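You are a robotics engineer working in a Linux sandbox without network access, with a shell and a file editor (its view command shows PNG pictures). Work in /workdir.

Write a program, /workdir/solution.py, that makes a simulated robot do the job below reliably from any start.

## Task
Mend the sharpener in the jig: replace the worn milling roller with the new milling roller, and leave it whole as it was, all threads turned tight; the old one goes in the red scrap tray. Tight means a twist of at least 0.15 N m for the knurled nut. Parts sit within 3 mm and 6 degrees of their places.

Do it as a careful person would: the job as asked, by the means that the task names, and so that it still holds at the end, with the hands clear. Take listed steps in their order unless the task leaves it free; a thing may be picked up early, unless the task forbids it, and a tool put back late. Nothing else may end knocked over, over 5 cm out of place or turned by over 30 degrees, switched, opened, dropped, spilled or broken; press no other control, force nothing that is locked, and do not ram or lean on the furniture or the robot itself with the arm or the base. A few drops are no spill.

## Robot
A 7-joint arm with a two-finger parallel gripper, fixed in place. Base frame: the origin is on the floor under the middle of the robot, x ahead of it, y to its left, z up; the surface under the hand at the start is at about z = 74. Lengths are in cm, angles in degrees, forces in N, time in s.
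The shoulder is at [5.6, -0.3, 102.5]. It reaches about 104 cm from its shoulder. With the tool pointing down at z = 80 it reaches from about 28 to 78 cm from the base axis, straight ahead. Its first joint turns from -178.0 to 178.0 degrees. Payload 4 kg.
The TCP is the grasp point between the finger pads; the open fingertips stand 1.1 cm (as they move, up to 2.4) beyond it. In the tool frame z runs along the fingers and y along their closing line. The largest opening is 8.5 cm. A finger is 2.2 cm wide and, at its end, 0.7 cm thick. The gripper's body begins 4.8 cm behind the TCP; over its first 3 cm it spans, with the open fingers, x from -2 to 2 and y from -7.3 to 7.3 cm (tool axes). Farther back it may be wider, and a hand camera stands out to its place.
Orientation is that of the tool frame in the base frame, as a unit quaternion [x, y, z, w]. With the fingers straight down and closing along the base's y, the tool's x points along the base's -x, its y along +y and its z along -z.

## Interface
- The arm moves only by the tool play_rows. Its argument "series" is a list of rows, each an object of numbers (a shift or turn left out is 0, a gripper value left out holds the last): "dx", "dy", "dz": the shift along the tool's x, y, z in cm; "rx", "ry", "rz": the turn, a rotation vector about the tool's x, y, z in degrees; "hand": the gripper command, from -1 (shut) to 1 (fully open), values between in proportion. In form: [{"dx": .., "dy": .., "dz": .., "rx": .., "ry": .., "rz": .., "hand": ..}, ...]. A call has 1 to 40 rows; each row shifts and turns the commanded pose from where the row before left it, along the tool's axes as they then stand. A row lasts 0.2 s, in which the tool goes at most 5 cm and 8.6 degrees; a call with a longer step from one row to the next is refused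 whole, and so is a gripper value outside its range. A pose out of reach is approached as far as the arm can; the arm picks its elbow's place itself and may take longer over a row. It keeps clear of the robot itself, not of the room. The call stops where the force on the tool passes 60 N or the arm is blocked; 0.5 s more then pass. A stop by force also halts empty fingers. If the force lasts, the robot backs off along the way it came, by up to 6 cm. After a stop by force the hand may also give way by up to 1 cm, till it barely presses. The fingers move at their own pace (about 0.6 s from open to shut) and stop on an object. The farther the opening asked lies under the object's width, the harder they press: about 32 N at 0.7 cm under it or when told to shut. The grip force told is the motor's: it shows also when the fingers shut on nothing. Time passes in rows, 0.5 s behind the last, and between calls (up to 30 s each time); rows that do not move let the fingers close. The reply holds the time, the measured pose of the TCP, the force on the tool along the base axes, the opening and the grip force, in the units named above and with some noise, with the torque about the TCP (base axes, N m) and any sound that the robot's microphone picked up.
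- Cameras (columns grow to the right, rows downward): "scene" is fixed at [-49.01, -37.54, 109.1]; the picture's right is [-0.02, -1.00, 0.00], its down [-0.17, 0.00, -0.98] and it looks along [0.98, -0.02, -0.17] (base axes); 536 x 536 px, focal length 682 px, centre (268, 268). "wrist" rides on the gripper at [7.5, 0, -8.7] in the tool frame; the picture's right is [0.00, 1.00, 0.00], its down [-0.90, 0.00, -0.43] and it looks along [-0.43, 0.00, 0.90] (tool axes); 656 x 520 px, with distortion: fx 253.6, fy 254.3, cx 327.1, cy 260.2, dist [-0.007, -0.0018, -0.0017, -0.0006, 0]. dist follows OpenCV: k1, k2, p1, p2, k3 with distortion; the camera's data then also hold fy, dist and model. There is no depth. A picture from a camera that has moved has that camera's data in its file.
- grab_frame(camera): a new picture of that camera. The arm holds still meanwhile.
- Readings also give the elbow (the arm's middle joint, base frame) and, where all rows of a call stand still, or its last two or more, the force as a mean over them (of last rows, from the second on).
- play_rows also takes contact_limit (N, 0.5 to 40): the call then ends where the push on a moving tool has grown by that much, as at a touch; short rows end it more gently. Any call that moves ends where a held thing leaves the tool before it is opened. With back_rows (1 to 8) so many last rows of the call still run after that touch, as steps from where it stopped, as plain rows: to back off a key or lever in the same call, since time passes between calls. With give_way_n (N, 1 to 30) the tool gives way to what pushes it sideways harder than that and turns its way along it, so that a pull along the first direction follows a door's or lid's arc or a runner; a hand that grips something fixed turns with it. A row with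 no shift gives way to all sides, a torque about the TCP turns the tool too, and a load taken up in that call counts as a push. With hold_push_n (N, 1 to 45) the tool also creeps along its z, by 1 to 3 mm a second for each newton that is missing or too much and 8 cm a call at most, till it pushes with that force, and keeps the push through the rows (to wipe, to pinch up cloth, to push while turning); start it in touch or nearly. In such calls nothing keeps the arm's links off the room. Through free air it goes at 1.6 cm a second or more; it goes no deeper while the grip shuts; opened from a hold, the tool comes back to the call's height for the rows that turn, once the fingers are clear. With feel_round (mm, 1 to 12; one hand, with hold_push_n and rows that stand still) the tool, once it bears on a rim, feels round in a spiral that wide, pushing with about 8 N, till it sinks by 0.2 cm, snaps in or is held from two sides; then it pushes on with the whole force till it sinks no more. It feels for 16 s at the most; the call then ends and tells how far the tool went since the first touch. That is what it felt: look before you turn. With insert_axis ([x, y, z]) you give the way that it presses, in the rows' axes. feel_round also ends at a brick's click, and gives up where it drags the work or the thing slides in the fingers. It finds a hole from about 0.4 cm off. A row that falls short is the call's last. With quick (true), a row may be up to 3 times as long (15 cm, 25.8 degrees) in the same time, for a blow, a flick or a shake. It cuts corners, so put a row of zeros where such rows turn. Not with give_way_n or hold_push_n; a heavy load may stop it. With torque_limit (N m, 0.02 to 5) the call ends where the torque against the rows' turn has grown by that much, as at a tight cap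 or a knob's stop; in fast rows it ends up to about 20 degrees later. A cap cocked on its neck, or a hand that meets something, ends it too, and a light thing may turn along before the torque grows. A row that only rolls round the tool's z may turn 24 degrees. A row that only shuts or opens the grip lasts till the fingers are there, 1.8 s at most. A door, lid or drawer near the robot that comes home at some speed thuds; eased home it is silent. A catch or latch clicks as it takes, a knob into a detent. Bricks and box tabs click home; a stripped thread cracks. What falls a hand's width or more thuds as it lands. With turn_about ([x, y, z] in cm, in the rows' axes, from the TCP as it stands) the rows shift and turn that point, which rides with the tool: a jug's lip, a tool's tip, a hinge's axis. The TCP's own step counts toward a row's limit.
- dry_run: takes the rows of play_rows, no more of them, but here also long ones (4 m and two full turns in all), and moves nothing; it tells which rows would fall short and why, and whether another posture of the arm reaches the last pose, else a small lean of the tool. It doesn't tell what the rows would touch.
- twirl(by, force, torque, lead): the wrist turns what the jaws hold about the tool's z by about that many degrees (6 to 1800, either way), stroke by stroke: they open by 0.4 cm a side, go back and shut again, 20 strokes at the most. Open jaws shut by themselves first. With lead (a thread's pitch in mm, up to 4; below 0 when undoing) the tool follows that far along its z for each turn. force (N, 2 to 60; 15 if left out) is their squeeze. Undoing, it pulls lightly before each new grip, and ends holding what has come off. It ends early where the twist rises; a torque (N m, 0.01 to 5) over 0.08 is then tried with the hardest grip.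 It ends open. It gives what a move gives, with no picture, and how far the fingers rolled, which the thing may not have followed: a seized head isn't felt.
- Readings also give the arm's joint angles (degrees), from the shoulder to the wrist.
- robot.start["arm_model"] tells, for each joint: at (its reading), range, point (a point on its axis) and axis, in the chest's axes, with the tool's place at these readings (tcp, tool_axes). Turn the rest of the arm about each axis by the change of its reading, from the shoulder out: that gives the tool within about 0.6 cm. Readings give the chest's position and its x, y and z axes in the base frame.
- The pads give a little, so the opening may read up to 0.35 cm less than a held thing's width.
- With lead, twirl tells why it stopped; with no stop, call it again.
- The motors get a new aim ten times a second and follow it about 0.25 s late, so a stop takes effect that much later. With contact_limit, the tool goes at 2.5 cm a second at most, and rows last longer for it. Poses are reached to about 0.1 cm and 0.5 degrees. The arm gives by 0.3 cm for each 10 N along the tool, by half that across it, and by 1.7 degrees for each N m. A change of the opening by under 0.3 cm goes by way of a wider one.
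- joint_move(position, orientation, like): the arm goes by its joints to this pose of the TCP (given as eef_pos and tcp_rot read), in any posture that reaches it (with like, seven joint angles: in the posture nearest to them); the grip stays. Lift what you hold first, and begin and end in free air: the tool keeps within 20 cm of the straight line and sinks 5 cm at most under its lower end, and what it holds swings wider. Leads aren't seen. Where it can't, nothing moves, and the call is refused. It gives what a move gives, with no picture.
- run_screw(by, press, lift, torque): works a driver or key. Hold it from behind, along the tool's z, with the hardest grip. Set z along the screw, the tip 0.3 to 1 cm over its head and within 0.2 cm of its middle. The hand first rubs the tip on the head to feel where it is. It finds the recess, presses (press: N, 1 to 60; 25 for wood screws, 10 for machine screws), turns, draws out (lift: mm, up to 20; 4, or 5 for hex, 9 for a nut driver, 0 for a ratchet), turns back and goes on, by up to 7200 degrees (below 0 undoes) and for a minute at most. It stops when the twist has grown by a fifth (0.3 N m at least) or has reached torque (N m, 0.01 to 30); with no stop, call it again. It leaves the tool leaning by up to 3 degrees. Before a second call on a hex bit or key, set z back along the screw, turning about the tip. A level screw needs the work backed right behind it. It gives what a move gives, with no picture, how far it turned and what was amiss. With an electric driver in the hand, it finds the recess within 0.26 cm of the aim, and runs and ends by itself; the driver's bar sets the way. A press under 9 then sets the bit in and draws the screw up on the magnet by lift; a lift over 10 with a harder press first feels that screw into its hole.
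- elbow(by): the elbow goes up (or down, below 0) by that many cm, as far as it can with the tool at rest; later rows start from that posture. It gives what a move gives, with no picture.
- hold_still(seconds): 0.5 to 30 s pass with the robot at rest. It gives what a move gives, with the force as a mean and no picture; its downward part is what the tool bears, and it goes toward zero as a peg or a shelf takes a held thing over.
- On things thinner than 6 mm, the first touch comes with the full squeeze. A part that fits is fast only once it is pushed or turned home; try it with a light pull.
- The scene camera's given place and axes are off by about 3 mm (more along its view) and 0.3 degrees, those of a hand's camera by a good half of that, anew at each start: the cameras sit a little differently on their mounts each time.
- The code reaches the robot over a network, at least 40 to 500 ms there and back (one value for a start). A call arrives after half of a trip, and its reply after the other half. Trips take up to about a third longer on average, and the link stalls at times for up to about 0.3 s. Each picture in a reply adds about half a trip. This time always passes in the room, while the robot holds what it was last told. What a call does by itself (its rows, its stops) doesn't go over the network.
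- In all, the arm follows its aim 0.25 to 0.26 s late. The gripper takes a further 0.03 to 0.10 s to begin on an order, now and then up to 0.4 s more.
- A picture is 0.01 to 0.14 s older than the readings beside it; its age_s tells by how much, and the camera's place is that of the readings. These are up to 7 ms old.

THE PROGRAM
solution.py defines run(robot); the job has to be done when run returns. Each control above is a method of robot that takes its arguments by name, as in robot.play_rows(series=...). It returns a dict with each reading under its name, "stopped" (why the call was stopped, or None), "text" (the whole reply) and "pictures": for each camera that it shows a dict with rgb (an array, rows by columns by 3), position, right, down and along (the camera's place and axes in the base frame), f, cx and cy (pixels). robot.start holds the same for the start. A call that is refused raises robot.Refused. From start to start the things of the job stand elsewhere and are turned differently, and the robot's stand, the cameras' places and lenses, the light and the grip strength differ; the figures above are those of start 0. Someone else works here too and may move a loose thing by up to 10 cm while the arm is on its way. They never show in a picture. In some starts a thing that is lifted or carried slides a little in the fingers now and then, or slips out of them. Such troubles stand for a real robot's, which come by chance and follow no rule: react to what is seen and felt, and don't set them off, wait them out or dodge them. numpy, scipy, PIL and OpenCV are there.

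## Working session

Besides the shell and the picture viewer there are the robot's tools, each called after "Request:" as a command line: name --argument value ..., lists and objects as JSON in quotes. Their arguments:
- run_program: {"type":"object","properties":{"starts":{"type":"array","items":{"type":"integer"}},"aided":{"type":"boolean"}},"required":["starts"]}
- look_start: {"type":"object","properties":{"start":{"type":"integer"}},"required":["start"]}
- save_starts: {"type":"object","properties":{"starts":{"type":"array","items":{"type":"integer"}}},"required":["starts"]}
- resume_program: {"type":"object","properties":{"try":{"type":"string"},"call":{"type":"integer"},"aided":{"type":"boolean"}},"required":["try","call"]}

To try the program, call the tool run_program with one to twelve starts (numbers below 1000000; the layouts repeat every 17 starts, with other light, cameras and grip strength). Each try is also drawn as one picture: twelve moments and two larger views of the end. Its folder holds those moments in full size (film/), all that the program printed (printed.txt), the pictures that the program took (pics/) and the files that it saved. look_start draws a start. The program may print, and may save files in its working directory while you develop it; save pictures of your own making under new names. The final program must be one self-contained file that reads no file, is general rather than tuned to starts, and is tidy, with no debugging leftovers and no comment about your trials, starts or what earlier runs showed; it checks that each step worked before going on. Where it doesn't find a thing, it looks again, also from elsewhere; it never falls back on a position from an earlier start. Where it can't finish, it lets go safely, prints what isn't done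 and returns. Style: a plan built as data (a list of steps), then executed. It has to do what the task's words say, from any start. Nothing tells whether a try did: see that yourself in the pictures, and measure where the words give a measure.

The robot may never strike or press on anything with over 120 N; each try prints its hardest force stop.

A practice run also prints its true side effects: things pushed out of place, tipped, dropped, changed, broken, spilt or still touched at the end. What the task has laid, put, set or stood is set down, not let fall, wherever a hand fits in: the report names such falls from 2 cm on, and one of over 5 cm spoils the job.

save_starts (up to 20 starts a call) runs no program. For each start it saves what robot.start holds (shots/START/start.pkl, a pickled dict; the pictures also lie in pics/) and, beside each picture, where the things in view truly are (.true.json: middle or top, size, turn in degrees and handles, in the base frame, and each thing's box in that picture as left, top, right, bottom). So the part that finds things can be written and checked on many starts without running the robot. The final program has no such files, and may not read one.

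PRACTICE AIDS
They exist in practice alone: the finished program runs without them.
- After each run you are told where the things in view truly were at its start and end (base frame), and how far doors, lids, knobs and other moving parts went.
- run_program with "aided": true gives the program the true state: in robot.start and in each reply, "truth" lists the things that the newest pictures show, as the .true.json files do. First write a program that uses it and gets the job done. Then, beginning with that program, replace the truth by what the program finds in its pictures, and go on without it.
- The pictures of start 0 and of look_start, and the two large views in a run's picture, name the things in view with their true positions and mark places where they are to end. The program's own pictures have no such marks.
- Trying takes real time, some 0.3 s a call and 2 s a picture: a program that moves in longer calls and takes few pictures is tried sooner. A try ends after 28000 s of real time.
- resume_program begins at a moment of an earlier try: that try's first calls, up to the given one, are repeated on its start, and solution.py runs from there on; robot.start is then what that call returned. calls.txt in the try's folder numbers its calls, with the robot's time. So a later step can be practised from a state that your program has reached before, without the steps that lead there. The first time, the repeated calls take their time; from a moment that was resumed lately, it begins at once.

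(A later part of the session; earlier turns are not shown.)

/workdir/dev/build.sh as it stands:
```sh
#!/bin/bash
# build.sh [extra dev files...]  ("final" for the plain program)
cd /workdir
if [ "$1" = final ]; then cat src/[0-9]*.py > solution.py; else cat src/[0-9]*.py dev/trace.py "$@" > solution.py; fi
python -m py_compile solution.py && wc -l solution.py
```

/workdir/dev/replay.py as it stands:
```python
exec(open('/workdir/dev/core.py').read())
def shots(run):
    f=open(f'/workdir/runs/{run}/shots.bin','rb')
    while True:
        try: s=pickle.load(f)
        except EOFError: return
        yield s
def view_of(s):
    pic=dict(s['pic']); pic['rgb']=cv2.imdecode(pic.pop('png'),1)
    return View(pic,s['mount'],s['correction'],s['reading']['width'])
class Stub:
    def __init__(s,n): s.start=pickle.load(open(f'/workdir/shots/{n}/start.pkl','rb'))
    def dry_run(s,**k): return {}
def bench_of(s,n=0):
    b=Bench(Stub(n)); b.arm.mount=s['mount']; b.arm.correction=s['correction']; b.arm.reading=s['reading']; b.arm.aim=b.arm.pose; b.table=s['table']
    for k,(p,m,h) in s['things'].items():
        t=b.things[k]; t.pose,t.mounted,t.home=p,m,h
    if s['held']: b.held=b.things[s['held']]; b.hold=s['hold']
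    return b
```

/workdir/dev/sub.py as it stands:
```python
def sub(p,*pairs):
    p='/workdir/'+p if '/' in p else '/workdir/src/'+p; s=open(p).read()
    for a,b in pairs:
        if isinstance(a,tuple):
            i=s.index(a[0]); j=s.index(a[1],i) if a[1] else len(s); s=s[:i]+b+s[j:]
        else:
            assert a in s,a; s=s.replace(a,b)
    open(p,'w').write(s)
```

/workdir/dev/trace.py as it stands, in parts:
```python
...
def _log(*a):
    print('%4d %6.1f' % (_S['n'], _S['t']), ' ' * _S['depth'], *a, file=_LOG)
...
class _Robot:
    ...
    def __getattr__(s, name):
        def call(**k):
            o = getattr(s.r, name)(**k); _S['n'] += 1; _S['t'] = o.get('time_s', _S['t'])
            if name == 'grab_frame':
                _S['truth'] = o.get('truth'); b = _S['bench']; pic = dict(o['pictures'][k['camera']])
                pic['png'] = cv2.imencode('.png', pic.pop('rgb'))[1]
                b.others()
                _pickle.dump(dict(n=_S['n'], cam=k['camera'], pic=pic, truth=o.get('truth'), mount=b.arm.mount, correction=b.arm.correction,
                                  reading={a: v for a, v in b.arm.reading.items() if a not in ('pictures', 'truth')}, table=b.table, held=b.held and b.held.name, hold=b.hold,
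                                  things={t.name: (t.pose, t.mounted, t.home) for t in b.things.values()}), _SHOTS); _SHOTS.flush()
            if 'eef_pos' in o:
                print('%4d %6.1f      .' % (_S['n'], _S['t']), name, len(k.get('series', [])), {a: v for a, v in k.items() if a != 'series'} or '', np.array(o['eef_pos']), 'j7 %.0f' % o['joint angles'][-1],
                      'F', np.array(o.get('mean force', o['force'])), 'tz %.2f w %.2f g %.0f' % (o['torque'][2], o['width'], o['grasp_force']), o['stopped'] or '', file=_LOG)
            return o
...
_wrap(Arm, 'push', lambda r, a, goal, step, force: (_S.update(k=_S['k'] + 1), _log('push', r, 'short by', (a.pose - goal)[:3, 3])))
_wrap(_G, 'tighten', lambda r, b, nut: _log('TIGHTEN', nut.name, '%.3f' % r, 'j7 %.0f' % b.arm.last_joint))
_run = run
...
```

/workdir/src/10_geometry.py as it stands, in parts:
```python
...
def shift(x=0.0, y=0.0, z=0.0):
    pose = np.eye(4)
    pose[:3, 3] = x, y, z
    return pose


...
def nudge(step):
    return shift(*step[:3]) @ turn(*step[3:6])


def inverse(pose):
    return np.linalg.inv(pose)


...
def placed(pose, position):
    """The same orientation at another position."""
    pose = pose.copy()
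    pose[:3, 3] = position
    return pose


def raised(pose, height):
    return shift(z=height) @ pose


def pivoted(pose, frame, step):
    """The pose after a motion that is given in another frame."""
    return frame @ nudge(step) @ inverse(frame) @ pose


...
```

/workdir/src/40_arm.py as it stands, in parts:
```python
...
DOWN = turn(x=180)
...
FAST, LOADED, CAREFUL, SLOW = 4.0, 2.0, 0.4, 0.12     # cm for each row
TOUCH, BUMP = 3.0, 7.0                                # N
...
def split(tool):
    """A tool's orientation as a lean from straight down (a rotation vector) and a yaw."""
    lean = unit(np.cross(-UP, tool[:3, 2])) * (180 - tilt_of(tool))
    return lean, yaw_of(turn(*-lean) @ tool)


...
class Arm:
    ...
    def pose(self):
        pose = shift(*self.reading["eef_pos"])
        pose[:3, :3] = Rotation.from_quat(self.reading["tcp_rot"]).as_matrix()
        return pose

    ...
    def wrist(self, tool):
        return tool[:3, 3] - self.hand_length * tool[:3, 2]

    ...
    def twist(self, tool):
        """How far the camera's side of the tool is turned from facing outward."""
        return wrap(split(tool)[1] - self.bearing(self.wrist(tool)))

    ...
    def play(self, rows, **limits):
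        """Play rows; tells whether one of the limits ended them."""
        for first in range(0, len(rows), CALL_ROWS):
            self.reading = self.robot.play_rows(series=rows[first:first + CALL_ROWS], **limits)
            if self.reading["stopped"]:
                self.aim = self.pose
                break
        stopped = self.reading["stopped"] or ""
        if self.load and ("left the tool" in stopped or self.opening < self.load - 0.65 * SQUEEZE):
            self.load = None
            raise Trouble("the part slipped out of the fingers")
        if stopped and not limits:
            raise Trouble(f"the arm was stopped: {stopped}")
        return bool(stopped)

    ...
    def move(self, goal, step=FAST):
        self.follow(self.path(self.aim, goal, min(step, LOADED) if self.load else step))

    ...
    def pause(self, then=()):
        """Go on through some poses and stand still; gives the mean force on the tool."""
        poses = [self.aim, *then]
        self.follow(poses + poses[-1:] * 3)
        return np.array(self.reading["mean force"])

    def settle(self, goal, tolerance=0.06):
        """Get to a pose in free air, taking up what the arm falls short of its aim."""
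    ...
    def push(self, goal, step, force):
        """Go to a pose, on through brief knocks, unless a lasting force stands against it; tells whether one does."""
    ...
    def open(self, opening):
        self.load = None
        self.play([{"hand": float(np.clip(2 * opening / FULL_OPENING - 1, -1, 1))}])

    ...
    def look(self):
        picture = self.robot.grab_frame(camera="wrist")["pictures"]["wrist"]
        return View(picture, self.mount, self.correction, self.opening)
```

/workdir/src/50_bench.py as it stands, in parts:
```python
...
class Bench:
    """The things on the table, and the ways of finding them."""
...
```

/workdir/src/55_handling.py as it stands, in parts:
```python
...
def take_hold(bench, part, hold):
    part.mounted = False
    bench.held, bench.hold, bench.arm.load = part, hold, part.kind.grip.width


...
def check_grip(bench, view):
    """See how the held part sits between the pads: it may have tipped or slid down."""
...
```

```bash
cd /workdir; awk '$1>=426 && $1<=572' runs/015_start8/log.txt | cut -c1-220 | sed 's/The push on the tool grew.*//; s/play_rows//' | head -175
```

```text
 426  848.3      .  3  [ 47.17 -27.35  80.75] j7 -95 F [-0.07 -0.05 -1.11] tz 0.00 w 5.78 g 32 
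 426  848.3    push False short by [-0.09 -0.04  0.12]
 426  848.3   PUT top [ 36.09 -55.68  85.69] t0.0 y-134.6
 427  850.4      .  7  [ 47.39 -27.47  94.02] j7 -97 F [ 0.  -0.2 -1.2] tz 0.02 w 5.78 g 31 
 428  854.5      .  16  [ 36.13 -55.76  94.15] j7 -69 F [-0.1  0.3  0.1] tz 0.01 w 5.78 g 32 
 429  856.4      .  6 {'contact_limit': 7.0} [ 36.04 -55.73  92.05] j7 -69 F [ 0.5 -0.1 -2. ] tz -0.04 w 5.78 g 32 
 430  856.4    grip top moved [-0.    0.06 -0.04] tip 0.5 support 0.83 ERR [ 0.06  0.12 -0.08] true tilt 0 dyaw 0.4
 431  858.1      .  3  [ 36.07 -55.75  91.15] j7 -69 F [ 0.4  0.1 -0.7] tz -0.02 w 5.78 g 32 
 432  859.0      .  1  [ 36.19 -55.73  91.13] j7 -69 F [1.2 1.2 0.1] tz 0.03 w 5.78 g 32 
 433  859.9      .  1  [ 36.18 -55.71  91.08] j7 -69 F [ 0.  -0.3 -1. ] tz -0.01 w 5.78 g 31 
 434  860.8      .  1  [ 36.17 -55.74  91.09] j7 -69 F [ 0.  -0.1 -1.5] tz 0.03 w 5.78 g 31 
 435  861.6      .  1 {'contact_limit': 3.0} [ 36.17 -55.73  91.08] j7 -69 F [-0.13 -0.22 -0.81] tz -0.03 w 5.78 g 31 
 436  862.9      .  3  [ 36.17 -55.73  91.08] j7 -69 F [ 0.    0.03 -0.79] tz -0.01 w 5.78 g 32 
 437  867.4      .  32 {'contact_limit': 3.0} [ 36.17 -55.74  89.13] j7 -68 F [-0.7  0.4 -0.3] tz 0.00 w 5.78 g 32 stopped in row 19: the force on the tool changed by as much as was asked; the commanded pose now
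 438  868.9      .  4  [ 36.17 -55.74  89.12] j7 -68 F [-0.52 -0.22  1.75] tz 0.01 w 5.78 g 31 
 438  868.9     push True short by [ 0.02 -0.03  1.87]
 439  870.1      .  3  [ 36.09 -55.7   89.13] j7 -68 F [ 0.9 -0.1 -1.2] tz -0.02 w 5.78 g 31 
 440  871.0      .  1 {'contact_limit': 3.0} [ 36.17 -55.72  89.16] j7 -68 F [ 0.5  0.4 -0.4] tz 0.00 w 5.78 g 31 
 441  872.3      .  3  [ 36.16 -55.71  89.14] j7 -68 F [-1.04 -0.83 -0.72] tz -0.01 w 5.78 g 31 
 442  873.8      .  17 {'contact_limit': 3.0} [ 36.16 -55.72  89.11] j7 -68 F [-0.7 -0.4  1.3] tz 0.04 w 5.78 g 31 stopped in row 4: the force on the tool changed by as much as was asked; the commanded pose now 
 443  875.2      .  4  [ 36.16 -55.69  89.12] j7 -68 F [-1.36 -2.09  0.9 ] tz 0.00 w 5.78 g 32 
 444  876.4      .  15 {'contact_limit': 3.0} [ 36.15 -55.7   89.11] j7 -68 F [-1.1 -1.   0.9] tz -0.01 w 5.78 g 31 stopped in row 3: the force on the tool changed by as much as was asked; the commanded pose now
 445  877.9      .  4  [ 36.15 -55.68  89.12] j7 -68 F [-1.23 -2.07  1.27] tz 0.00 w 5.78 g 31 
 445  877.9     push True short by [-0.04  0.02  1.87]
 446  879.2      .  3  [ 36.18 -55.71  89.25] j7 -68 F [-3.  -1.9 -1.5] tz 0.01 w 5.78 g 31 
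 447  880.0      .  1 {'contact_limit': 3.0} [ 36.15 -55.68  89.37] j7 -68 F [-2.  -0.8 -0.5] tz -0.02 w 5.78 g 32 
 448  881.3      .  3  [ 36.14 -55.69  89.35] j7 -68 F [-1.04 -0.86 -0.58] tz 0.00 w 5.78 g 32 
 449  883.0      .  17 {'contact_limit': 3.0} [ 36.13 -55.69  89.12] j7 -68 F [-0.1 -1.2  0.5] tz 0.00 w 5.78 g 32 stopped in row 5: the force on the tool changed by as much as was asked; the commanded pose now 
 450  884.5      .  4  [ 36.13 -55.69  89.12] j7 -68 F [-0.56 -0.14  2.23] tz -0.01 w 5.78 g 32 
 450  884.5     push True short by [ 0.02 -0.01  1.87]
 451  885.7      .  3  [ 36.12 -55.76  89.31] j7 -68 F [-0.4  0.  -0.3] tz 0.01 w 5.78 g 32 
 452  886.8      .  2 {'contact_limit': 3.0} [ 36.04 -55.79  89.2 ] j7 -68 F [ 0.4  0.9 -1.6] tz -0.05 w 5.78 g 32 
 453  888.0      .  3  [ 36.04 -55.79  89.22] j7 -68 F [ 0.7   0.51 -1.08] tz 0.00 w 5.78 g 31 
 454  889.5      .  17 {'contact_limit': 3.0} [ 36.05 -55.76  89.12] j7 -68 F [0.5 0.1 0.2] tz -0.03 w 5.78 g 32 stopped in row 4: the force on the tool changed by as much as was asked; the commanded pose now li
 455  890.9      .  4  [ 36.07 -55.79  89.12] j7 -68 F [-0.59  2.35  2.38] tz -0.06 w 5.78 g 32 
 455  890.9     push True short by [-0.07  0.01  1.87]
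 456  892.2      .  3  [ 36.1  -55.88  89.16] j7 -68 F [ 0.3  0.5 -0.7] tz 0.03 w 5.78 g 31 
 457  893.2      .  2 {'contact_limit': 3.0} [ 36.14 -55.7   89.19] j7 -68 F [-1.1 -0.8  0.2] tz 0.03 w 5.78 g 31 
 458  894.5      .  3  [ 36.14 -55.69  89.18] j7 -68 F [-1.91 -1.51 -0.1 ] tz 0.01 w 5.78 g 31 
 459  896.2      .  17 {'contact_limit': 3.0} [ 36.16 -55.71  89.12] j7 -68 F [-0.3 -2.7  0.2] tz 0.05 w 5.78 g 31 stopped in row 5: the force on the tool changed by as much as was asked; the commanded pose now 
 460  897.6      .  4  [ 36.17 -55.72  89.11] j7 -68 F [-2.27 -0.75  1.98] tz 0.03 w 5.78 g 31 
 460  897.6     push True short by [-0.06 -0.12  1.86]
 461  898.9      .  3  [ 36.19 -55.68  89.13] j7 -68 F [-2.  -2.   0.2] tz -0.01 w 5.78 g 32 
 462  900.3      .  3 {'contact_limit': 3.0} [ 36.11 -55.7   89.22] j7 -68 F [-0.1 -0.9 -1.3] tz 0.02 w 5.78 g 32 
 463  901.6      .  3  [ 36.07 -55.74  89.23] j7 -68 F [ 0.26 -0.06 -0.91] tz -0.02 w 5.78 g 31 
 464  903.1      .  17 {'contact_limit': 3.0} [ 36.06 -55.78  89.11] j7 -68 F [0.2 0.  0.5] tz 0.02 w 5.78 g 32 stopped in row 4: the force on the tool changed by as much as was asked; the commanded pose now lie
 465  904.5      .  4  [ 36.07 -55.87  89.12] j7 -68 F [1.09 1.77 2.16] tz 0.02 w 5.78 g 32 
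 465  904.5     push True short by [ 0.05 -0.1   1.87]
 466  905.9      .  3  [ 35.97 -55.84  89.25] j7 -68 F [ 1.1  0.5 -0.4] tz -0.01 w 5.78 g 32 
 467  907.0      .  2 {'contact_limit': 3.0} [ 36.14 -55.85  89.42] j7 -68 F [-0.9 -0.6 -0.9] tz -0.04 w 5.78 g 32 
 468  908.2      .  3  [ 36.17 -55.85  89.41] j7 -68 F [-1.73 -0.12 -0.21] tz -0.03 w 5.78 g 31 
 469  909.6      .  17 {'contact_limit': 3.0} [ 36.22 -55.81  89.12] j7 -68 F [-3.  -1.2  0.3] tz 0.00 w 5.78 g 32 stopped in row 4: the force on the tool changed by as much as was asked; the commanded pose now 
 470  911.1      .  4  [ 36.22 -55.82  89.12] j7 -68 F [-2.77 -0.1   2.06] tz -0.01 w 5.78 g 32 
 470  911.1     push True short by [-0.03 -0.07  1.87]
 471  912.4      .  3  [ 36.26 -55.83  89.26] j7 -68 F [-1.8  1.  -1.7] tz -0.06 w 5.78 g 32 
 472  913.4      .  2 {'contact_limit': 3.0} [ 36.16 -55.71  89.43] j7 -68 F [-0.3 -3.1 -0.3] tz -0.04 w 5.78 g 31 
 473  914.7      .  3  [ 36.14 -55.69  89.33] j7 -68 F [-0.64 -2.16 -0.04] tz -0.10 w 5.78 g 32 
 474  916.3      .  17 {'contact_limit': 3.0} [ 36.17 -55.74  89.12] j7 -68 F [-0.7 -0.8  1.1] tz -0.02 w 5.78 g 31 stopped in row 4: the force on the tool changed by as much as was asked; the commanded pose now
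 475  917.8      .  4  [ 36.14 -55.71  89.13] j7 -68 F [ 0.19 -2.51  1.87] tz -0.06 w 5.78 g 31 
 475  917.8     push True short by [ 0.   -0.14  1.88]
 476  919.0      .  3  [ 36.08 -55.54  89.17] j7 -68 F [-0.1 -1.2 -1.8] tz -0.02 w 5.78 g 31 
 477  921.1      .  3 {'contact_limit': 3.0} [ 36.04 -55.93  89.45] j7 -68 F [ 2.4  1.9 -1.2] tz -0.02 w 5.78 g 31 
 478  922.3      .  3  [ 36.03 -55.93  89.45] j7 -68 F [ 2.16  1.47 -0.99] tz -0.02 w 5.78 g 32 
 479  924.1      .  17 {'contact_limit': 3.0} [ 36.03 -55.9   89.13] j7 -68 F [ 1.9  1.5 -0.1] tz -0.05 w 5.78 g 31 stopped in row 5: the force on the tool changed by as much as was asked; the commanded pose now
 480  925.5      .  4  [ 36.03 -55.91  89.13] j7 -68 F [2.14 2.34 1.7 ] tz -0.01 w 5.78 g 31 
 480  925.5     push True short by [-0.01 -0.03  1.88]
 481  926.8      .  3  [ 35.98 -55.95  89.17] j7 -68 F [ 1.1  2.  -0.6] tz 0.00 w 5.78 g 31 
 482  928.3      .  4 {'contact_limit': 3.0} [ 36.23 -55.82  89.29] j7 -68 F [-1.6 -0.2 -0.4] tz -0.01 w 5.78 g 32 
 483  929.5      .  3  [ 36.25 -55.8   89.27] j7 -68 F [-2.08 -0.79 -0.57] tz -0.02 w 5.78 g 31 
 484  930.9      .  17 {'contact_limit': 3.0} [ 36.23 -55.79  89.12] j7 -68 F [-1.  -0.6  0. ] tz -0.03 w 5.78 g 31 stopped in row 3: the force on the tool changed by as much as was asked; the commanded pose now
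 485  932.4      .  4  [ 36.19 -55.75  89.12] j7 -68 F [-0.61 -2.31  1.42] tz -0.06 w 5.78 g 31 
 485  932.4     push True short by [-0.14 -0.16  1.87]
 486  934.4      .  3  [ 36.21 -55.75  89.39] j7 -68 F [-1.9  0.2 -0.2] tz -0.02 w 5.78 g 32 
 487  935.9      .  4 {'contact_limit': 3.0} [ 36.04 -55.8   89.29] j7 -68 F [ 1.8 -0.8 -0.3] tz -0.01 w 5.78 g 31 
 488  937.2      .  3  [ 36.   -55.82  89.32] j7 -68 F [ 2.35  0.48 -0.87] tz -0.04 w 5.78 g 31 
 489  938.8      .  17 {'contact_limit': 3.0} [ 35.95 -55.77  89.13] j7 -68 F [ 0.7 -1.3  0. ] tz -0.07 w 5.78 g 31 stopped in row 5: the force on the tool changed by as much as was asked; the commanded pose now
 490  940.3      .  4  [ 35.93 -55.74  89.14] j7 -68 F [ 0.91 -2.11  1.38] tz -0.08 w 5.78 g 31 
 490  940.3     push True short by [-0.05 -0.05  1.89]
 491  941.6      .  3  [ 35.99 -55.76  89.26] j7 -68 F [ 1.8 -0.1 -0.2] tz -0.04 w 5.78 g 32 
 492  943.0      .  3 {'contact_limit': 3.0} [ 36.1  -55.92  89.24] j7 -68 F [ 0.   2.2 -1.5] tz -0.02 w 5.78 g 32 
 493  944.2      .  3  [ 36.12 -55.94  89.28] j7 -68 F [-0.68  1.49 -1.17] tz -0.06 w 5.78 g 31 
 494  945.8      .  17 {'contact_limit': 3.0} [ 36.09 -55.89  89.12] j7 -68 F [-0.5 -0.3  0.8] tz -0.06 w 5.78 g 32 stopped in row 4: the force on the tool changed by as much as was asked; the commanded pose now
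 495  947.2      .  4  [ 36.09 -55.89  89.12] j7 -68 F [-0.4   0.5   1.61] tz 0.00 w 5.78 g 32 
 495  947.2     push True short by [-0.11 -0.02  1.87]
 496  948.8      .  3  [ 36.13 -55.93  89.25] j7 -68 F [-0.8  1.1 -1.8] tz -0.04 w 5.78 g 32 
 497  950.3      .  4 {'contact_limit': 3.0} [ 36.14 -55.64  89.38] j7 -68 F [-0.1 -2.6 -0.1] tz -0.03 w 5.78 g 32 
 498  951.6      .  3  [ 36.14 -55.62  89.38] j7 -68 F [-0.7  -2.6  -0.81] tz -0.03 w 5.78 g 31 
 499  953.3      .  17 {'contact_limit': 3.0} [ 36.11 -55.63  89.13] j7 -68 F [-0.3 -3.2 -0.2] tz -0.04 w 5.78 g 31 stopped in row 5: the force on the tool changed by as much as was asked; the commanded pose now
 500  954.8      .  4  [ 36.13 -55.62  89.13] j7 -68 F [-0.8  -2.41  0.68] tz -0.06 w 5.78 g 32 
 501  956.2      .  15 {'contact_limit': 3.0} [ 36.14 -55.63  89.13] j7 -68 F [-1.6 -3.2  0.1] tz -0.01 w 5.78 g 31 stopped in row 4: the force on the tool changed by as much as was asked; the commanded pose now
 502  957.7      .  4  [ 36.13 -55.6   89.14] j7 -68 F [-0.57 -3.63  0.78] tz 0.02 w 5.78 g 32 
 502  957.7     push True short by [-0.13 -0.12  1.89]
 503  959.0      .  3  [ 36.13 -55.58  89.16] j7 -68 F [-1.5 -1.8 -0.3] tz 0.01 w 5.78 g 32 
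 504  960.8      .  5 {'contact_limit': 3.0} [ 36.04 -55.79  89.25] j7 -68 F [ 0.9  1.1 -0.5] tz 0.02 w 5.78 g 32 
 505  962.1      .  3  [ 36.02 -55.78  89.22] j7 -68 F [ 1.12  0.98 -0.32] tz -0.03 w 5.78 g 31 
 506  963.6      .  17 {'contact_limit': 3.0} [ 35.99 -55.86  89.13] j7 -68 F [-0.1  0.5  0.5] tz 0.03 w 5.78 g 31 stopped in row 4: the force on the tool changed by as much as was asked; the commanded pose now 
 507  965.0      .  4  [ 35.96 -55.84  89.12] j7 -68 F [1.88 0.83 1.89] tz -0.01 w 5.78 g 32 
 507  965.0     push True short by [0.04 0.05 1.87]
 508  966.4      .  3  [ 35.97 -55.85  89.17] j7 -68 F [ 1.9  2.3 -1.4] tz -0.01 w 5.78 g 32 
 509  968.1      .  5 {'contact_limit': 3.0} [ 36.26 -55.79  89.33] j7 -68 F [-1.3 -0.6 -0.4] tz -0.01 w 5.78 g 31 
 510  969.4      .  3  [ 36.27 -55.78  89.34] j7 -68 F [-1.97 -1.6  -0.9 ] tz -0.03 w 5.78 g 31 
 511  971.1      .  17 {'contact_limit': 3.0} [ 36.28 -55.73  89.15] j7 -68 F [-2.2 -2.7  0.2] tz -0.03 w 5.78 g 31 stopped in row 6: the force on the tool changed by as much as was asked; the commanded pose now
 512  972.6      .  4  [ 36.28 -55.73  89.14] j7 -68 F [-2.27 -1.78  1.88] tz 0.02 w 5.78 g 31 
 512  972.6     push True short by [-0.1  -0.04  1.89]
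 513  973.9      .  3  [ 36.3  -55.68  89.25] j7 -68 F [-1.5 -1.6 -2. ] tz -0.01 w 5.78 g 31 
 514  975.4      .  4 {'contact_limit': 3.0} [ 36.03 -55.58  89.33] j7 -68 F [ 0.1 -1.8 -1.3] tz -0.07 w 5.78 g 31 
 515  976.6      .  3  [ 36.01 -55.57  89.31] j7 -68 F [ 0.45 -1.81 -0.43] tz -0.06 w 5.78 g 31 
 516  978.3      .  18 {'contact_limit': 3.0} [ 36.06 -55.62  89.17] j7 -68 F [ 0.7 -1.8  0. ] tz -0.05 w 5.78 g 32 stopped in row 5: the force on the tool changed by as much as was asked; the commanded pose now
 517  979.7      .  4  [ 35.98 -55.55  89.18] j7 -68 F [ 1.53 -1.81  2.35] tz -0.09 w 5.78 g 31 
 517  979.7     push True short by [-0.06 -0.    1.93]
 518  981.1      .  3  [ 36.01 -55.57  89.19] j7 -68 F [-0.9 -1.8 -1.6] tz -0.08 w 5.78 g 31 
 519  982.7      .  4 {'contact_limit': 3.0} [ 36.1  -55.84  89.2 ] j7 -68 F [ 1.   0.9 -1.6] tz -0.02 w 5.78 g 32 
 520  984.0      .  3  [ 36.05 -55.88  89.24] j7 -68 F [ 0.71  1.12 -1.23] tz 0.03 w 5.78 g 32 
 521  985.3      .  18 {'contact_limit': 3.0} [ 36.02 -55.89  89.14] j7 -68 F [0.9 0.7 0.1] tz -0.01 w 5.78 g 32 stopped in row 3: the force on the tool changed by as much as was asked; the commanded pose now li
 522  986.8      .  4  [ 35.99 -55.87  89.13] j7 -68 F [2.34 1.02 1.37] tz 0.00 w 5.78 g 31 
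 522  986.8     push True short by [-0.07  0.11  1.88]
 523  988.0      .  3  [ 35.98 -55.87  89.14] j7 -68 F [ 2.1  2.  -1.2] tz -0.02 w 5.78 g 31 
 524  990.0      .  6 {'contact_limit': 3.0} [ 36.21 -55.75  89.23] j7 -68 F [-1.2 -0.6 -0.3] tz 0.01 w 5.78 g 32 stopped in row 6: the force on the tool changed by as much as was asked; the commanded pose now l
 525  991.3      .  3  [ 36.22 -55.75  89.23] j7 -68 F [-1.87 -0.86 -0.86] tz -0.01 w 5.78 g 31 
 526  992.8      .  4 {'contact_limit': 3.0} [ 35.93 -55.64  89.17] j7 -68 F [ 2.1  0.  -1.5] tz -0.05 w 5.78 g 31 
 527  994.1      .  3  [ 35.92 -55.65  89.18] j7 -68 F [ 2.19  0.46 -0.92] tz -0.03 w 5.78 g 31 
 528  995.8      .  18 {'contact_limit': 3.0} [ 35.93 -55.72  89.16] j7 -68 F [ 2.1  0.9 -0.1] tz -0.04 w 5.78 g 31 stopped in row 6: the force on the tool changed by as much as was asked; the commanded pose now
 529  997.3      .  4  [ 35.89 -55.73  89.16] j7 -68 F [ 2.91 -0.04  1.11] tz -0.06 w 5.78 g 32 
 529  997.3     push True short by [0.12 0.1  1.91]
 530  998.7      .  3  [ 35.84 -55.7   89.32] j7 -68 F [ 2.  -0.2 -2.3] tz -0.04 w 5.78 g 32 
 531 1000.3      .  4 {'contact_limit': 3.0} [ 36.13 -55.79  89.35] j7 -68 F [-1.2 -0.3 -0.8] tz 0.01 w 5.78 g 31 
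 532 1001.6      .  3  [ 36.2  -55.76  89.34] j7 -68 F [-1.13 -0.88 -0.54] tz 0.03 w 5.78 g 31 
 533 1003.3      .  18 {'contact_limit': 3.0} [ 36.21 -55.75  89.14] j7 -68 F [-0.5 -1.3  0.5] tz 0.00 w 5.78 g 31 stopped in row 5: the force on the tool changed by as much as was asked; the commanded pose now 
 534 1004.8      .  4  [ 36.23 -55.76  89.13] j7 -68 F [-2.59 -0.44  2.12] tz 0.05 w 5.78 g 32 
 534 1004.8     push True short by [0.   0.14 1.88]
 535 1006.8      .  3  [ 36.22 -55.86  89.28] j7 -68 F [-1.2  0.3 -0.7] tz -0.03 w 5.78 g 31 
 536 1008.6      .  4 {'contact_limit': 3.0} [ 36.04 -55.57  89.35] j7 -68 F [-0.4 -2.2 -0.7] tz -0.01 w 5.78 g 31 stopped in row 4: the force on the tool changed by as much as was asked; the commanded pose now 
 537 1009.9      .  3  [ 36.12 -55.57  89.35] j7 -68 F [-0.89 -2.63 -0.31] tz -0.04 w 5.78 g 31 
 538 1011.8      .  6 {'contact_limit': 3.0} [ 36.06 -55.91  89.24] j7 -68 F [ 1.3  2.1 -1.7] tz 0.03 w 5.78 g 31 stopped in row 6: the force on the tool changed by as much as was asked; the commanded pose now l
 539 1013.0      .  3  [ 36.06 -55.91  89.25] j7 -68 F [ 1.24  1.33 -1.46] tz 0.02 w 5.78 g 31 
 540 1015.0      .  5 {'contact_limit': 3.0} [ 36.23 -55.79  89.44] j7 -68 F [-0.9 -0.4 -0.8] tz -0.03 w 5.78 g 31 stopped in row 5: the force on the tool changed by as much as was asked; the commanded pose now 
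 541 1016.3      .  3  [ 36.23 -55.79  89.42] j7 -68 F [-1.09 -0.21 -0.79] tz -0.03 w 5.78 g 32 
 542 1017.8      .  4 {'contact_limit': 3.0} [ 35.93 -55.65  89.32] j7 -68 F [ 1.9 -0.8 -1. ] tz -0.07 w 5.78 g 31 
 543 1019.1      .  3  [ 35.91 -55.67  89.31] j7 -68 F [ 1.99  0.37 -0.9 ] tz -0.10 w 5.78 g 32 
 544 1020.8      .  18 {'contact_limit': 3.0} [ 35.93 -55.79  89.15] j7 -68 F [ 1.9 -1.2  1.1] tz -0.01 w 5.78 g 32 stopped in row 5: the force on the tool changed by as much as was asked; the commanded pose now
 545 1022.3      .  4  [ 35.85 -55.71  89.16] j7 -68 F [ 2.44 -1.24  1.23] tz -0.05 w 5.78 g 32 
 545 1022.3     push True short by [ 0.1  -0.03  1.91]
 546 1023.5      .  3  [ 35.88 -55.69  89.33] j7 -68 F [ 1.6 -0.5 -0.1] tz 0.00 w 5.78 g 31 
 547 1025.2      .  5 {'contact_limit': 3.0} [ 36.16 -56.    89.41] j7 -68 F [-0.1  2.4 -0.1] tz -0.05 w 5.78 g 32 
 548 1026.5      .  3  [ 36.15 -56.01  89.41] j7 -68 F [ 0.42  2.31 -0.66] tz -0.02 w 5.78 g 31 
 549 1028.0      .  18 {'contact_limit': 3.0} [ 36.2  -56.06  89.17] j7 -68 F [ 0.3  1.6 -0.8] tz -0.05 w 5.78 g 31 stopped in row 5: the force on the tool changed by as much as was asked; the commanded pose now
 550 1029.6      .  4  [ 36.16 -56.02  89.16] j7 -68 F [0.34 2.62 1.21] tz -0.07 w 5.78 g 31 
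 550 1029.6     push True short by [0.16 0.08 1.91]
 551 1030.9      .  3  [ 36.15 -55.99  89.46] j7 -68 F [-0.3  1.7 -1.6] tz -0.04 w 5.78 g 31 
 552 1032.8      .  6 {'contact_limit': 3.0} [ 36.18 -55.71  89.35] j7 -68 F [-0.4 -0.7 -0.4] tz -0.02 w 5.78 g 32 stopped in row 6: the force on the tool changed by as much as was asked; the commanded pose now 
 553 1034.1      .  3  [ 36.21 -55.73  89.33] j7 -68 F [-1.71 -1.43 -0.23] tz -0.02 w 5.78 g 32 
 554 1036.1      .  6 {'contact_limit': 3.0} [ 36.01 -55.85  89.39] j7 -68 F [ 0.2  0.4 -0.1] tz -0.02 w 5.78 g 31 stopped in row 6: the force on the tool changed by as much as was asked; the commanded pose now 
 555 1037.3      .  3  [ 36.01 -55.85  89.39] j7 -68 F [ 0.8   0.44 -0.55] tz 0.00 w 5.78 g 31 
 556 1038.6      .  3 {'contact_limit': 3.0} [ 36.14 -55.85  89.33] j7 -68 F [-2.1  1.5 -1.2] tz 0.04 w 5.78 g 32 
 557 1039.9      .  3  [ 36.19 -55.84  89.33] j7 -68 F [-1.41 -0.25 -0.84] tz -0.02 w 5.78 g 31 
 558 1041.3      .  18 {'contact_limit': 3.0} [ 36.21 -55.87  89.14] j7 -68 F [-1.5  0.6  0.3] tz -0.01 w 5.78 g 32 stopped in row 4: the force on the tool changed by as much as was asked; the commanded pose now
 559 1042.8      .  4  [ 36.21 -55.87  89.14] j7 -68 F [-0.94  0.8  -0.24] tz -0.05 w 5.78 g 31 
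 560 1044.2      .  15 {'contact_limit': 3.0} [ 36.21 -55.86  89.14] j7 -68 F [-0.9  0.7  0.7] tz -0.02 w 5.78 g 31 stopped in row 3: the force on the tool changed by as much as was asked; the commanded pose now
 561 1045.6      .  4  [ 36.22 -55.89  89.14] j7 -68 F [-1.1   2.35  2.04] tz -0.06 w 5.78 g 31 
 561 1045.6     push True short by [-0.1  -0.03  1.89]
 562 1046.9      .  3  [ 36.2  -55.93  89.14] j7 -68 F [-1.   1.9 -0.7] tz -0.04 w 5.78 g 32 
 563 1049.3      .  5 {'contact_limit': 3.0} [ 35.88 -55.47  89.21] j7 -68 F [-0.1 -2.6  0. ] tz -0.02 w 5.78 g 31 
 564 1050.6      .  3  [ 35.87 -55.46  89.21] j7 -68 F [ 0.25 -2.51  0.4 ] tz -0.03 w 5.78 g 31 
 565 1052.1      .  18 {'contact_limit': 3.0} [ 35.92 -55.5   89.19] j7 -68 F [-0.1 -1.  -0.7] tz -0.03 w 5.78 g 31 stopped in row 4: the force on the tool changed by as much as was asked; the commanded pose now
 566 1053.5      .  4  [ 35.93 -55.51  89.19] j7 -67 F [ 1.25 -1.65  2.84] tz -0.03 w 5.78 g 31 
 566 1053.5     push True short by [ 0.   -0.01  1.94]
 567 1054.8      .  3  [ 35.79 -55.39  89.23] j7 -68 F [-0.8 -2.5 -0.7] tz 0.03 w 5.78 g 31 
 568 1056.8      .  7 {'contact_limit': 3.0} [ 35.92 -55.8   89.28] j7 -67 F [ 2.6  0.7 -0.3] tz -0.07 w 5.78 g 31 stopped in row 6: the force on the tool changed by as much as was asked; the commanded pose now 
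 569 1058.0      .  3  [ 35.91 -55.79  89.29] j7 -67 F [ 2.67  0.35 -0.78] tz -0.04 w 5.78 g 32 
 569 1058.0    !! seat Trouble("the top doesn't go down to its place")
 570 1059.3      .  3  [ 35.91 -55.79  89.29] j7 -67 F [ 2.42  0.48 -0.66] tz -0.04 w 5.78 g 32 
 571 1062.4      .  12 {'contact_limit': 7.0} [ 35.76 -55.84  93.98] j7 -68 F [ 0.3 -0.1 -0.4] tz -0.01 w 5.78 g 32 
 572 1063.6      .  3  [ 35.77 -55.84  93.95] j7 -68 F [-0.09  0.12 -0.71] tz -0.01 w 5.78 g 32 
 572 1063.6   push False short by [-0.1  -0.05 -0.04]
 572 1063.6   PUT top None
```

```bash
cd /workdir; sed -n '426,434p' runs/015_start8/calls.txt | cut -c1-200; head -3 runs/015_start8/calls.txt | cut -c1-200; ls runs | tail -22; tail -60 runs/012*/solution.py | head -80
```

```text
426 848.3 s play_rows
427 850.4 s play_rows
428 854.5 s play_rows
429 856.4 s play_rows
430 856.5 s grab_frame
431 858.1 s play_rows
432 859.0 s play_rows
433 859.9 s play_rows
434 860.8 s play_rows
1 0.1 s grab_frame
2 2.5 s play_rows
3 2.7 s grab_frame
006_start4
006_start5
006_start6
006_start7
006_start8
006_start9
007_start0
008_start0
009_start0
010_start0
011_start0
012_start0
013_start0
014_start3
015_start0
015_start11
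015_start3
015_start4
015_start5
015_start6
015_start8
015_start9
        s.move(p,R,**k)
        for i in range(3):
            e=p-s.p; er=Rot.from_matrix(s.R.T@R).as_rotvec()
            if np.linalg.norm(e)<tol and np.degrees(np.linalg.norm(er))<0.3: break
            s.cp,s.cR=s.p,s.R
            s.move(p,R,still=1)
    def up(s,dz,**k): return s.move(s.cp+[0,0,dz],**k)
    def grip(s,w):
        return s.call('play_rows',series=[dict(hand=float(np.clip(w/4.25-1,-1,1)))])
    def look(s,tag='',cam='wrist'):
        o=s.r.grab_frame(camera=cam); s.n+=1
        pic=o['pictures'][cam]
        s.shots.append(dict(tag=tag,cam=cam,pic=pic,p=s.p,R=s.R,truth=o.get('truth'),text=o['text'],width=s.last['width']))
        cv2.imwrite(f'v{s.n:03d}_{tag}.png',pic['rgb'][...,::-1])
        print(s.n,'look',tag,cam)
        return o
    def save(s): pickle.dump(s.shots,open('shots.pkl','wb'))
def truth(o,name): return [t for t in o['truth'] if t['name']==name]
def show(o,name):
    for t in truth(o,name): print('      T',name,t.get('centre'),t['yaw'],t.get('tilt'),t.get('foot_top_z'))
U=np.array([-1,-1,0])/2**.5; F=np.array([-1,1,0])/2**.5
def H(w): return float(np.clip(w/4.25-1,-1,1))
def roll(a,deg,pre=[],post=[],**k):
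    n=int(np.ceil(abs(deg)/24))
    a.cR=a.cR@Rot.from_rotvec([0,0,-np.radians(deg)]).as_matrix()
    for r in pre+post: a.cp=a.cp+[0,0,-r.get('dz',0)]
    return a.call('play_rows',series=pre+[dict(rz=-deg/n)]*n+post,**k)
def tip(w): return 1.1+np.sqrt(5.71**2-(w/2-.54)**2)-4.34
def Z(z): return np.array([0,0,z])
def turn_to(a,yaw):
    cy=np.degrees(np.arctan2(a.cR[1,0],a.cR[0,0]))
    cy=(cy-120)%360+120
    if abs(yaw-cy)>0.01: roll(a,yaw-cy)
def setdown(a,p,ztcp,wopen):
    a.move(p+Z(ztcp+1.0))
    a.move(p+Z(ztcp-0.5),step=0.1,contact_limit=3)
    a.grip(wopen)
    a.up(4)
import sys
def run(robot):
    sys.stdout=open('log.txt','w',buffering=1)
    robot.start.update(robot.hold_still(seconds=0.5))
    a=Arm(robot)
    c=np.array([39.586,-38.17,0]); n=c
    o=a.look('x')
    name='ring gear' if truth(o,'ring gear')[0]['centre'][2]>87 else 'sharpener top'
    show(o,name); show(o,'sharpener body'); print(a.p)
    foot=truth(o,name)[0]['foot_top_z'][0]; h=a.p[2]-foot
    home=84.9 if name=='ring gear' else 85.7
    for off in (0.35*F,-0.25*U,0.15*F,0*U):
        print('OFF',off)
        a.move(n+off+Z(89.2+h))
        for k in range(4):
            o=a.move(n+off+Z(home-0.2+h),step=0.15,contact_limit=4); a.cp[:2]=(n+off)[:2]
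            o=a.move(a.cp-Z(0.15),still=3); show(o,name); 
            if o['mean force'][2]>3: break
        show(o,'sharpener body'); show(o,'worn milling roller')
        if off.any(): a.move(n+off+Z(89.2+h),step=0.5)
    a.grip(7.5); a.up(5); o=a.look('end'); show(o,name)
    a.save()
```

```bash
cd /workdir; python - <<'EOF'
exec(open('/workdir/dev/sub.py').read())
sub('dev/trace.py',("'j7 %.0f' % b.arm.last_joint","'twist %.0f' % b.arm.twist(b.arm.pose)"),("o['stopped'] or ''","(o['stopped'] or '')[:60]"))
EOF
cat > dev/resume.py <<'EOF'


def restored(robot, run, n):
    """A bench in the state of the last picture at or before call n of an earlier run."""
    f = open(f'/workdir/runs/{run}/shots.bin', 'rb'); last = None; views = []
    while True:
        try: s = _pickle.load(f)
        except EOFError: break
        if s['n'] > n: break
        last = s; views.append(s)
    layout = int(run.split('start')[1])
    first = _pickle.load(open(f'/workdir/shots/{layout}/start.pkl', 'rb'))
    robot = _Robot(robot); robot.start = first
    b = Bench(robot); s = last
    b.arm.mount, b.arm.correction, b.table = s['mount'], s['correction'], s['table']
    b.arm.reading = robot.hold_still(seconds=0.5); b.arm.aim = b.arm.pose
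    for k, (p, m, h) in s['things'].items():
        t = b.things[k]; t.pose, t.mounted, t.home = p, m, h
    if s['held']: take_hold(b, b.things[s['held']], s['hold'])
    return b
def guarded(f):
    def run(robot):
        try: f(robot)
        except Exception:
            _log(_tb.format_exc()); print(_tb.format_exc()[-900:])
    return run
EOF
cat > dev/e1.py <<'EOF'


@guarded
def run(robot):
    b = restored(robot, '015_start8', 430); arm = b.arm; top = b.held
    check_grip(b, arm.look())
    tool = b.body.pose @ top.home @ inverse(b.hold)
    rng = np.random.default_rng(1)
    def height(): return arm.pose[2, 3] - tool[2, 3]
    arm.settle(raised(tool, 3.2))
    for trial in range(24):
        off = rng.normal(0, 0.07, 2); yaw = rng.normal(0, 0.4)
        t = pivoted(shift(*off) @ tool, placed(np.eye(4), tool[:3, 3]), (0, 0, 0, 0, 0, yaw))
        arm.move(raised(t, 1.9), CAREFUL)
        arm.push(raised(t, 0.5), SLOW, TOUCH)
        res = 'free'
        if height() > 0.9:
            base = arm.aim; kind = trial % 3; res = ['press', 'rub', 'yaw'][kind]; out = []
            if kind == 0:
                for d in (0.15, 0.3, 0.5, 0.7):
                    f = arm.pause([raised(base, -d)]); out.append('%.1fN:%.2f' % (f[2], height()))
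                    if height() < 1.0: break
            else:
                for d in (0.05, 0.2):
                    ps = []
                    for k in range(1, 37):
                        a = k * 2 * np.pi / 9; r = 0.16 * np.sin(np.pi * k / 36) ** 0.5 if k < 36 else 0
                        st = (r * np.cos(a), r * np.sin(a), 0, 0, 0, 7 * r * np.sin(1.6 * a)) if kind == 1 else (0, 0, 0, 0, 0, 10 * r * np.sin(a))
                        ps.append(raised(base, -d) @ nudge(st))
                    f = arm.pause(ps); out.append('%.1fN:%.2f' % (f[2], height()))
                    if height() < 1.12: break
            arm.push(raised(t, 0.5), SLOW, TOUCH)
            res += ' ' + ' '.join(out) + (' OK' if height() < 0.9 else ' FAIL')
        print(trial, off, '%.1f' % yaw, res)
        arm.move(raised(arm.aim, 1.9 - height()), CAREFUL)
EOF
dev/build.sh dev/resume.py dev/e1.py
```

```text
1517 solution.py
```

Request:
resume_program --try "015_start8" --call 430 --aided true

```text
start 8: the program ran to its end; ended at 1266 s after 212 calls; force stops 0; side effects: sm lid is still touched; picture: runs/016_start8/film.png
truly, at the start (base frame, cm): new milling roller middle [17.6, -52.5, 78.3], turned -133.0 degrees; ring gear middle [36.1, -55.9, 85.3], turned -135.0 degrees; sharpener top middle [36.1, -55.9, 87.0], turned -135.0 degrees; knurled nut middle [38.9, -53.0, 88.3], turned -135.0 degrees; knurled nut middle [33.2, -58.7, 88.3], turned -135.0 degrees; worn milling roller middle [35.3, -55.1, 83.6], turned -135.0 degrees; red scrap tray top [26.2, -74.2, 74.4], turned -135.0 degrees; roller holder middle [17.6, -52.5, 75.6], turned -133.0 degrees
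truly, at the end (base frame, cm): new milling roller middle [35.3, -55.0, 83.6], turned -103.0 degrees; ring gear middle [36.1, -55.7, 85.3], turned -135.0 degrees; sharpener top middle [36.1, -55.7, 88.8], turned -135.0 degrees; knurled nut middle [44.4, -38.7, 75.2], turned 17.0 degrees; knurled nut middle [37.2, -34.5, 75.2], turned 19.0 degrees; worn milling roller middle [25.7, -74.7, 77.3], turned 160.0 degrees; red scrap tray top [26.2, -74.3, 74.4], turned -135.0 degrees; sharpener body middle [36.1, -55.8, 81.6], turned -135.0 degrees; roller holder middle [17.5, -52.5, 75.6], turned -133.0 degrees; scrap tray middle [26.2, -74.3, 75.4], turned -135.0 degrees; leaflet middle [54.5, -80.3, 87.3], turned -119.0 degrees
0 [0.02 0.06] 0.1 free
1 [-0.09  0.06] 0.2 rub -0.5N:1.13 -1.6N:1.10 OK
2 [-0.04  0.04] 0.1 yaw -0.4N:0.94 OK
3 [0.02 0.  ] 0.2 free
4 [-0.05 -0.01] -0.2 free
5 [0.04 0.  ] -0.1 yaw -0.8N:1.01 OK
6 [-0.05 -0.02] 0.0 press 5.6N:1.25 3.5N:0.65 OK
7 [-0.02  0.09] 0.4 rub -0.4N:0.98 OK
8 [-0.19 -0.13] -0.1 yaw -1.5N:0.95 OK
9 [-0.03  0.01] 0.1 press 3.5N:1.25 5.8N:1.24 7.3N:1.23 -0.2N:0.44 OK
10 [ 0.15 -0.08] -0.2 rub -0.5N:1.06 OK
11 [0.14 0.05] 0.3 yaw 1.1N:1.25 -1.4N:0.92 OK
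12 [-0.04 -0.12] 0.1 free
13 [ 0.01 -0.09] -0.3 free
14 [-0.01 -0.07] -0.0 free
15 [0.01 0.  ] -0.2 free
16 [0.04 0.06] 0.1 rub -1.2N:1.02 OK
17 [-0.06  0.05] -0.2 yaw -0.5N:1.11 OK
18 [ 0.06 -0.08] 0.4 press 2.2N:1.23 4.8N:1.22 6.1N:1.22 10.7N:1.21 FAIL
19 [-0.   -0.09] -0.1 free
20 [0.   0.02] -0.4 yaw -1.2N:1.05 OK
21 [-0.08  0.01] -0.2 press 5.1N:1.23 5.8N:1.23 8.4N:1.23 1.4N:0.24 OK
22 [0.02 0.05] -0.7 rub -0.7N:0.92 OK
23 [0.02 0.09] -0.1 yaw -1.2N:1.11 OK
```

```bash
cd /workdir; cat > /tmp/t.py <<'EOF'
exec(open('/workdir/dev/replay.py').read())
b=Bench(Stub(3)); a=b.arm
print(a.base,a.shoulder,a.hand_length,a.span)
for r in (25,30,33,35,38,40,45,70,75,78):
    print(r,[round(np.linalg.norm(a.wrist(shift(*a.base[:2],0)@shift(r,0,z)@DOWN)-a.shoulder)/a.span,2) for z in (76,88,94,106)])
print(Stub(3).start['arm_model']['range'])
EOF
python /tmp/t.py; for s in 3 4 5 6 9 11; do grep 'PUT' runs/015_start$s/log.txt | cut -c1-100; done
```

```text
[ 6.01  0.01 89.64] [  5.5   -0.15 102.48] 30.950012172265733 73.51674100853752
25 [np.float64(0.35), np.float64(0.41), np.float64(0.46), np.float64(0.58)]
30 [np.float64(0.42), np.float64(0.47), np.float64(0.52), np.float64(0.63)]
33 [np.float64(0.46), np.float64(0.51), np.float64(0.55), np.float64(0.65)]
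35 [np.float64(0.49), np.float64(0.53), np.float64(0.57), np.float64(0.67)]
38 [np.float64(0.53), np.float64(0.57), np.float64(0.61), np.float64(0.7)]
40 [np.float64(0.55), np.float64(0.59), np.float64(0.63), np.float64(0.72)]
45 [np.float64(0.62), np.float64(0.66), np.float64(0.69), np.float64(0.78)]
70 [np.float64(0.96), np.float64(0.98), np.float64(1.01), np.float64(1.07)]
75 [np.float64(1.03), np.float64(1.05), np.float64(1.07), np.float64(1.13)]
78 [np.float64(1.07), np.float64(1.09), np.float64(1.11), np.float64(1.17)]
[[-175.0, 175.0], [-126.0, 126.0], [-175.0, 175.0], [2.0, 145.0], [-175.0, 175.0], [-117.0, 117.0], [-175.0, 175.0]]
  87  208.9   PUT first nut [ 40.96 -28.17  74.  ] t0.0 y-134.8
 155  370.9   PUT second nut [ 33.87 -23.96  74.  ] t0.0 y-134.8
  88  211.5   PUT first nut [ 48.13 -35.37  74.01] t0.0 y-135.1
 156  374.4   PUT second nut [ 41.05 -31.1   74.01] t0.0 y-135.1
 193  439.6   PUT top [ 50.96 -24.04  74.01] t0.0 y-135.1
  86  219.2   PUT first nut [ 50.13 -23.25  74.  ] t0.0 y-134.8
 156  392.5   PUT second nut [ 43.04 -21.87  74.  ] t0.0 y-134.7
 190  461.9   PUT top [ 60.06 -27.44  74.  ] t0.0 y-134.7
  88  204.2   PUT first nut [ 57.2  -30.37  74.  ] t0.0 y-134.8
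 159  366.1   PUT second nut [ 50.13 -28.94  74.  ] t0.0 y-134.9
 360  461.4   PUT top [ 67.1  -34.55  74.  ] t0.0 y-134.8
  87  203.5   PUT first nut [ 43.71 -33.79  74.  ] t0.0 y-134.7
 156  364.3   PUT second nut [ 50.78 -35.18  74.  ] t0.0 y-134.7
 189  425.9   PUT top [ 50.73 -23.85  74.  ] t0.0 y-134.7
  88  195.8   PUT first nut [ 48.07 -28.26  73.99] t0.0 y-134.8
 156  348.7   PUT second nut [ 40.96 -24.    73.99] t0.0 y-134.7
 191  408.4   PUT top [ 50.83 -16.91  73.99] t0.0 y-134.8
```

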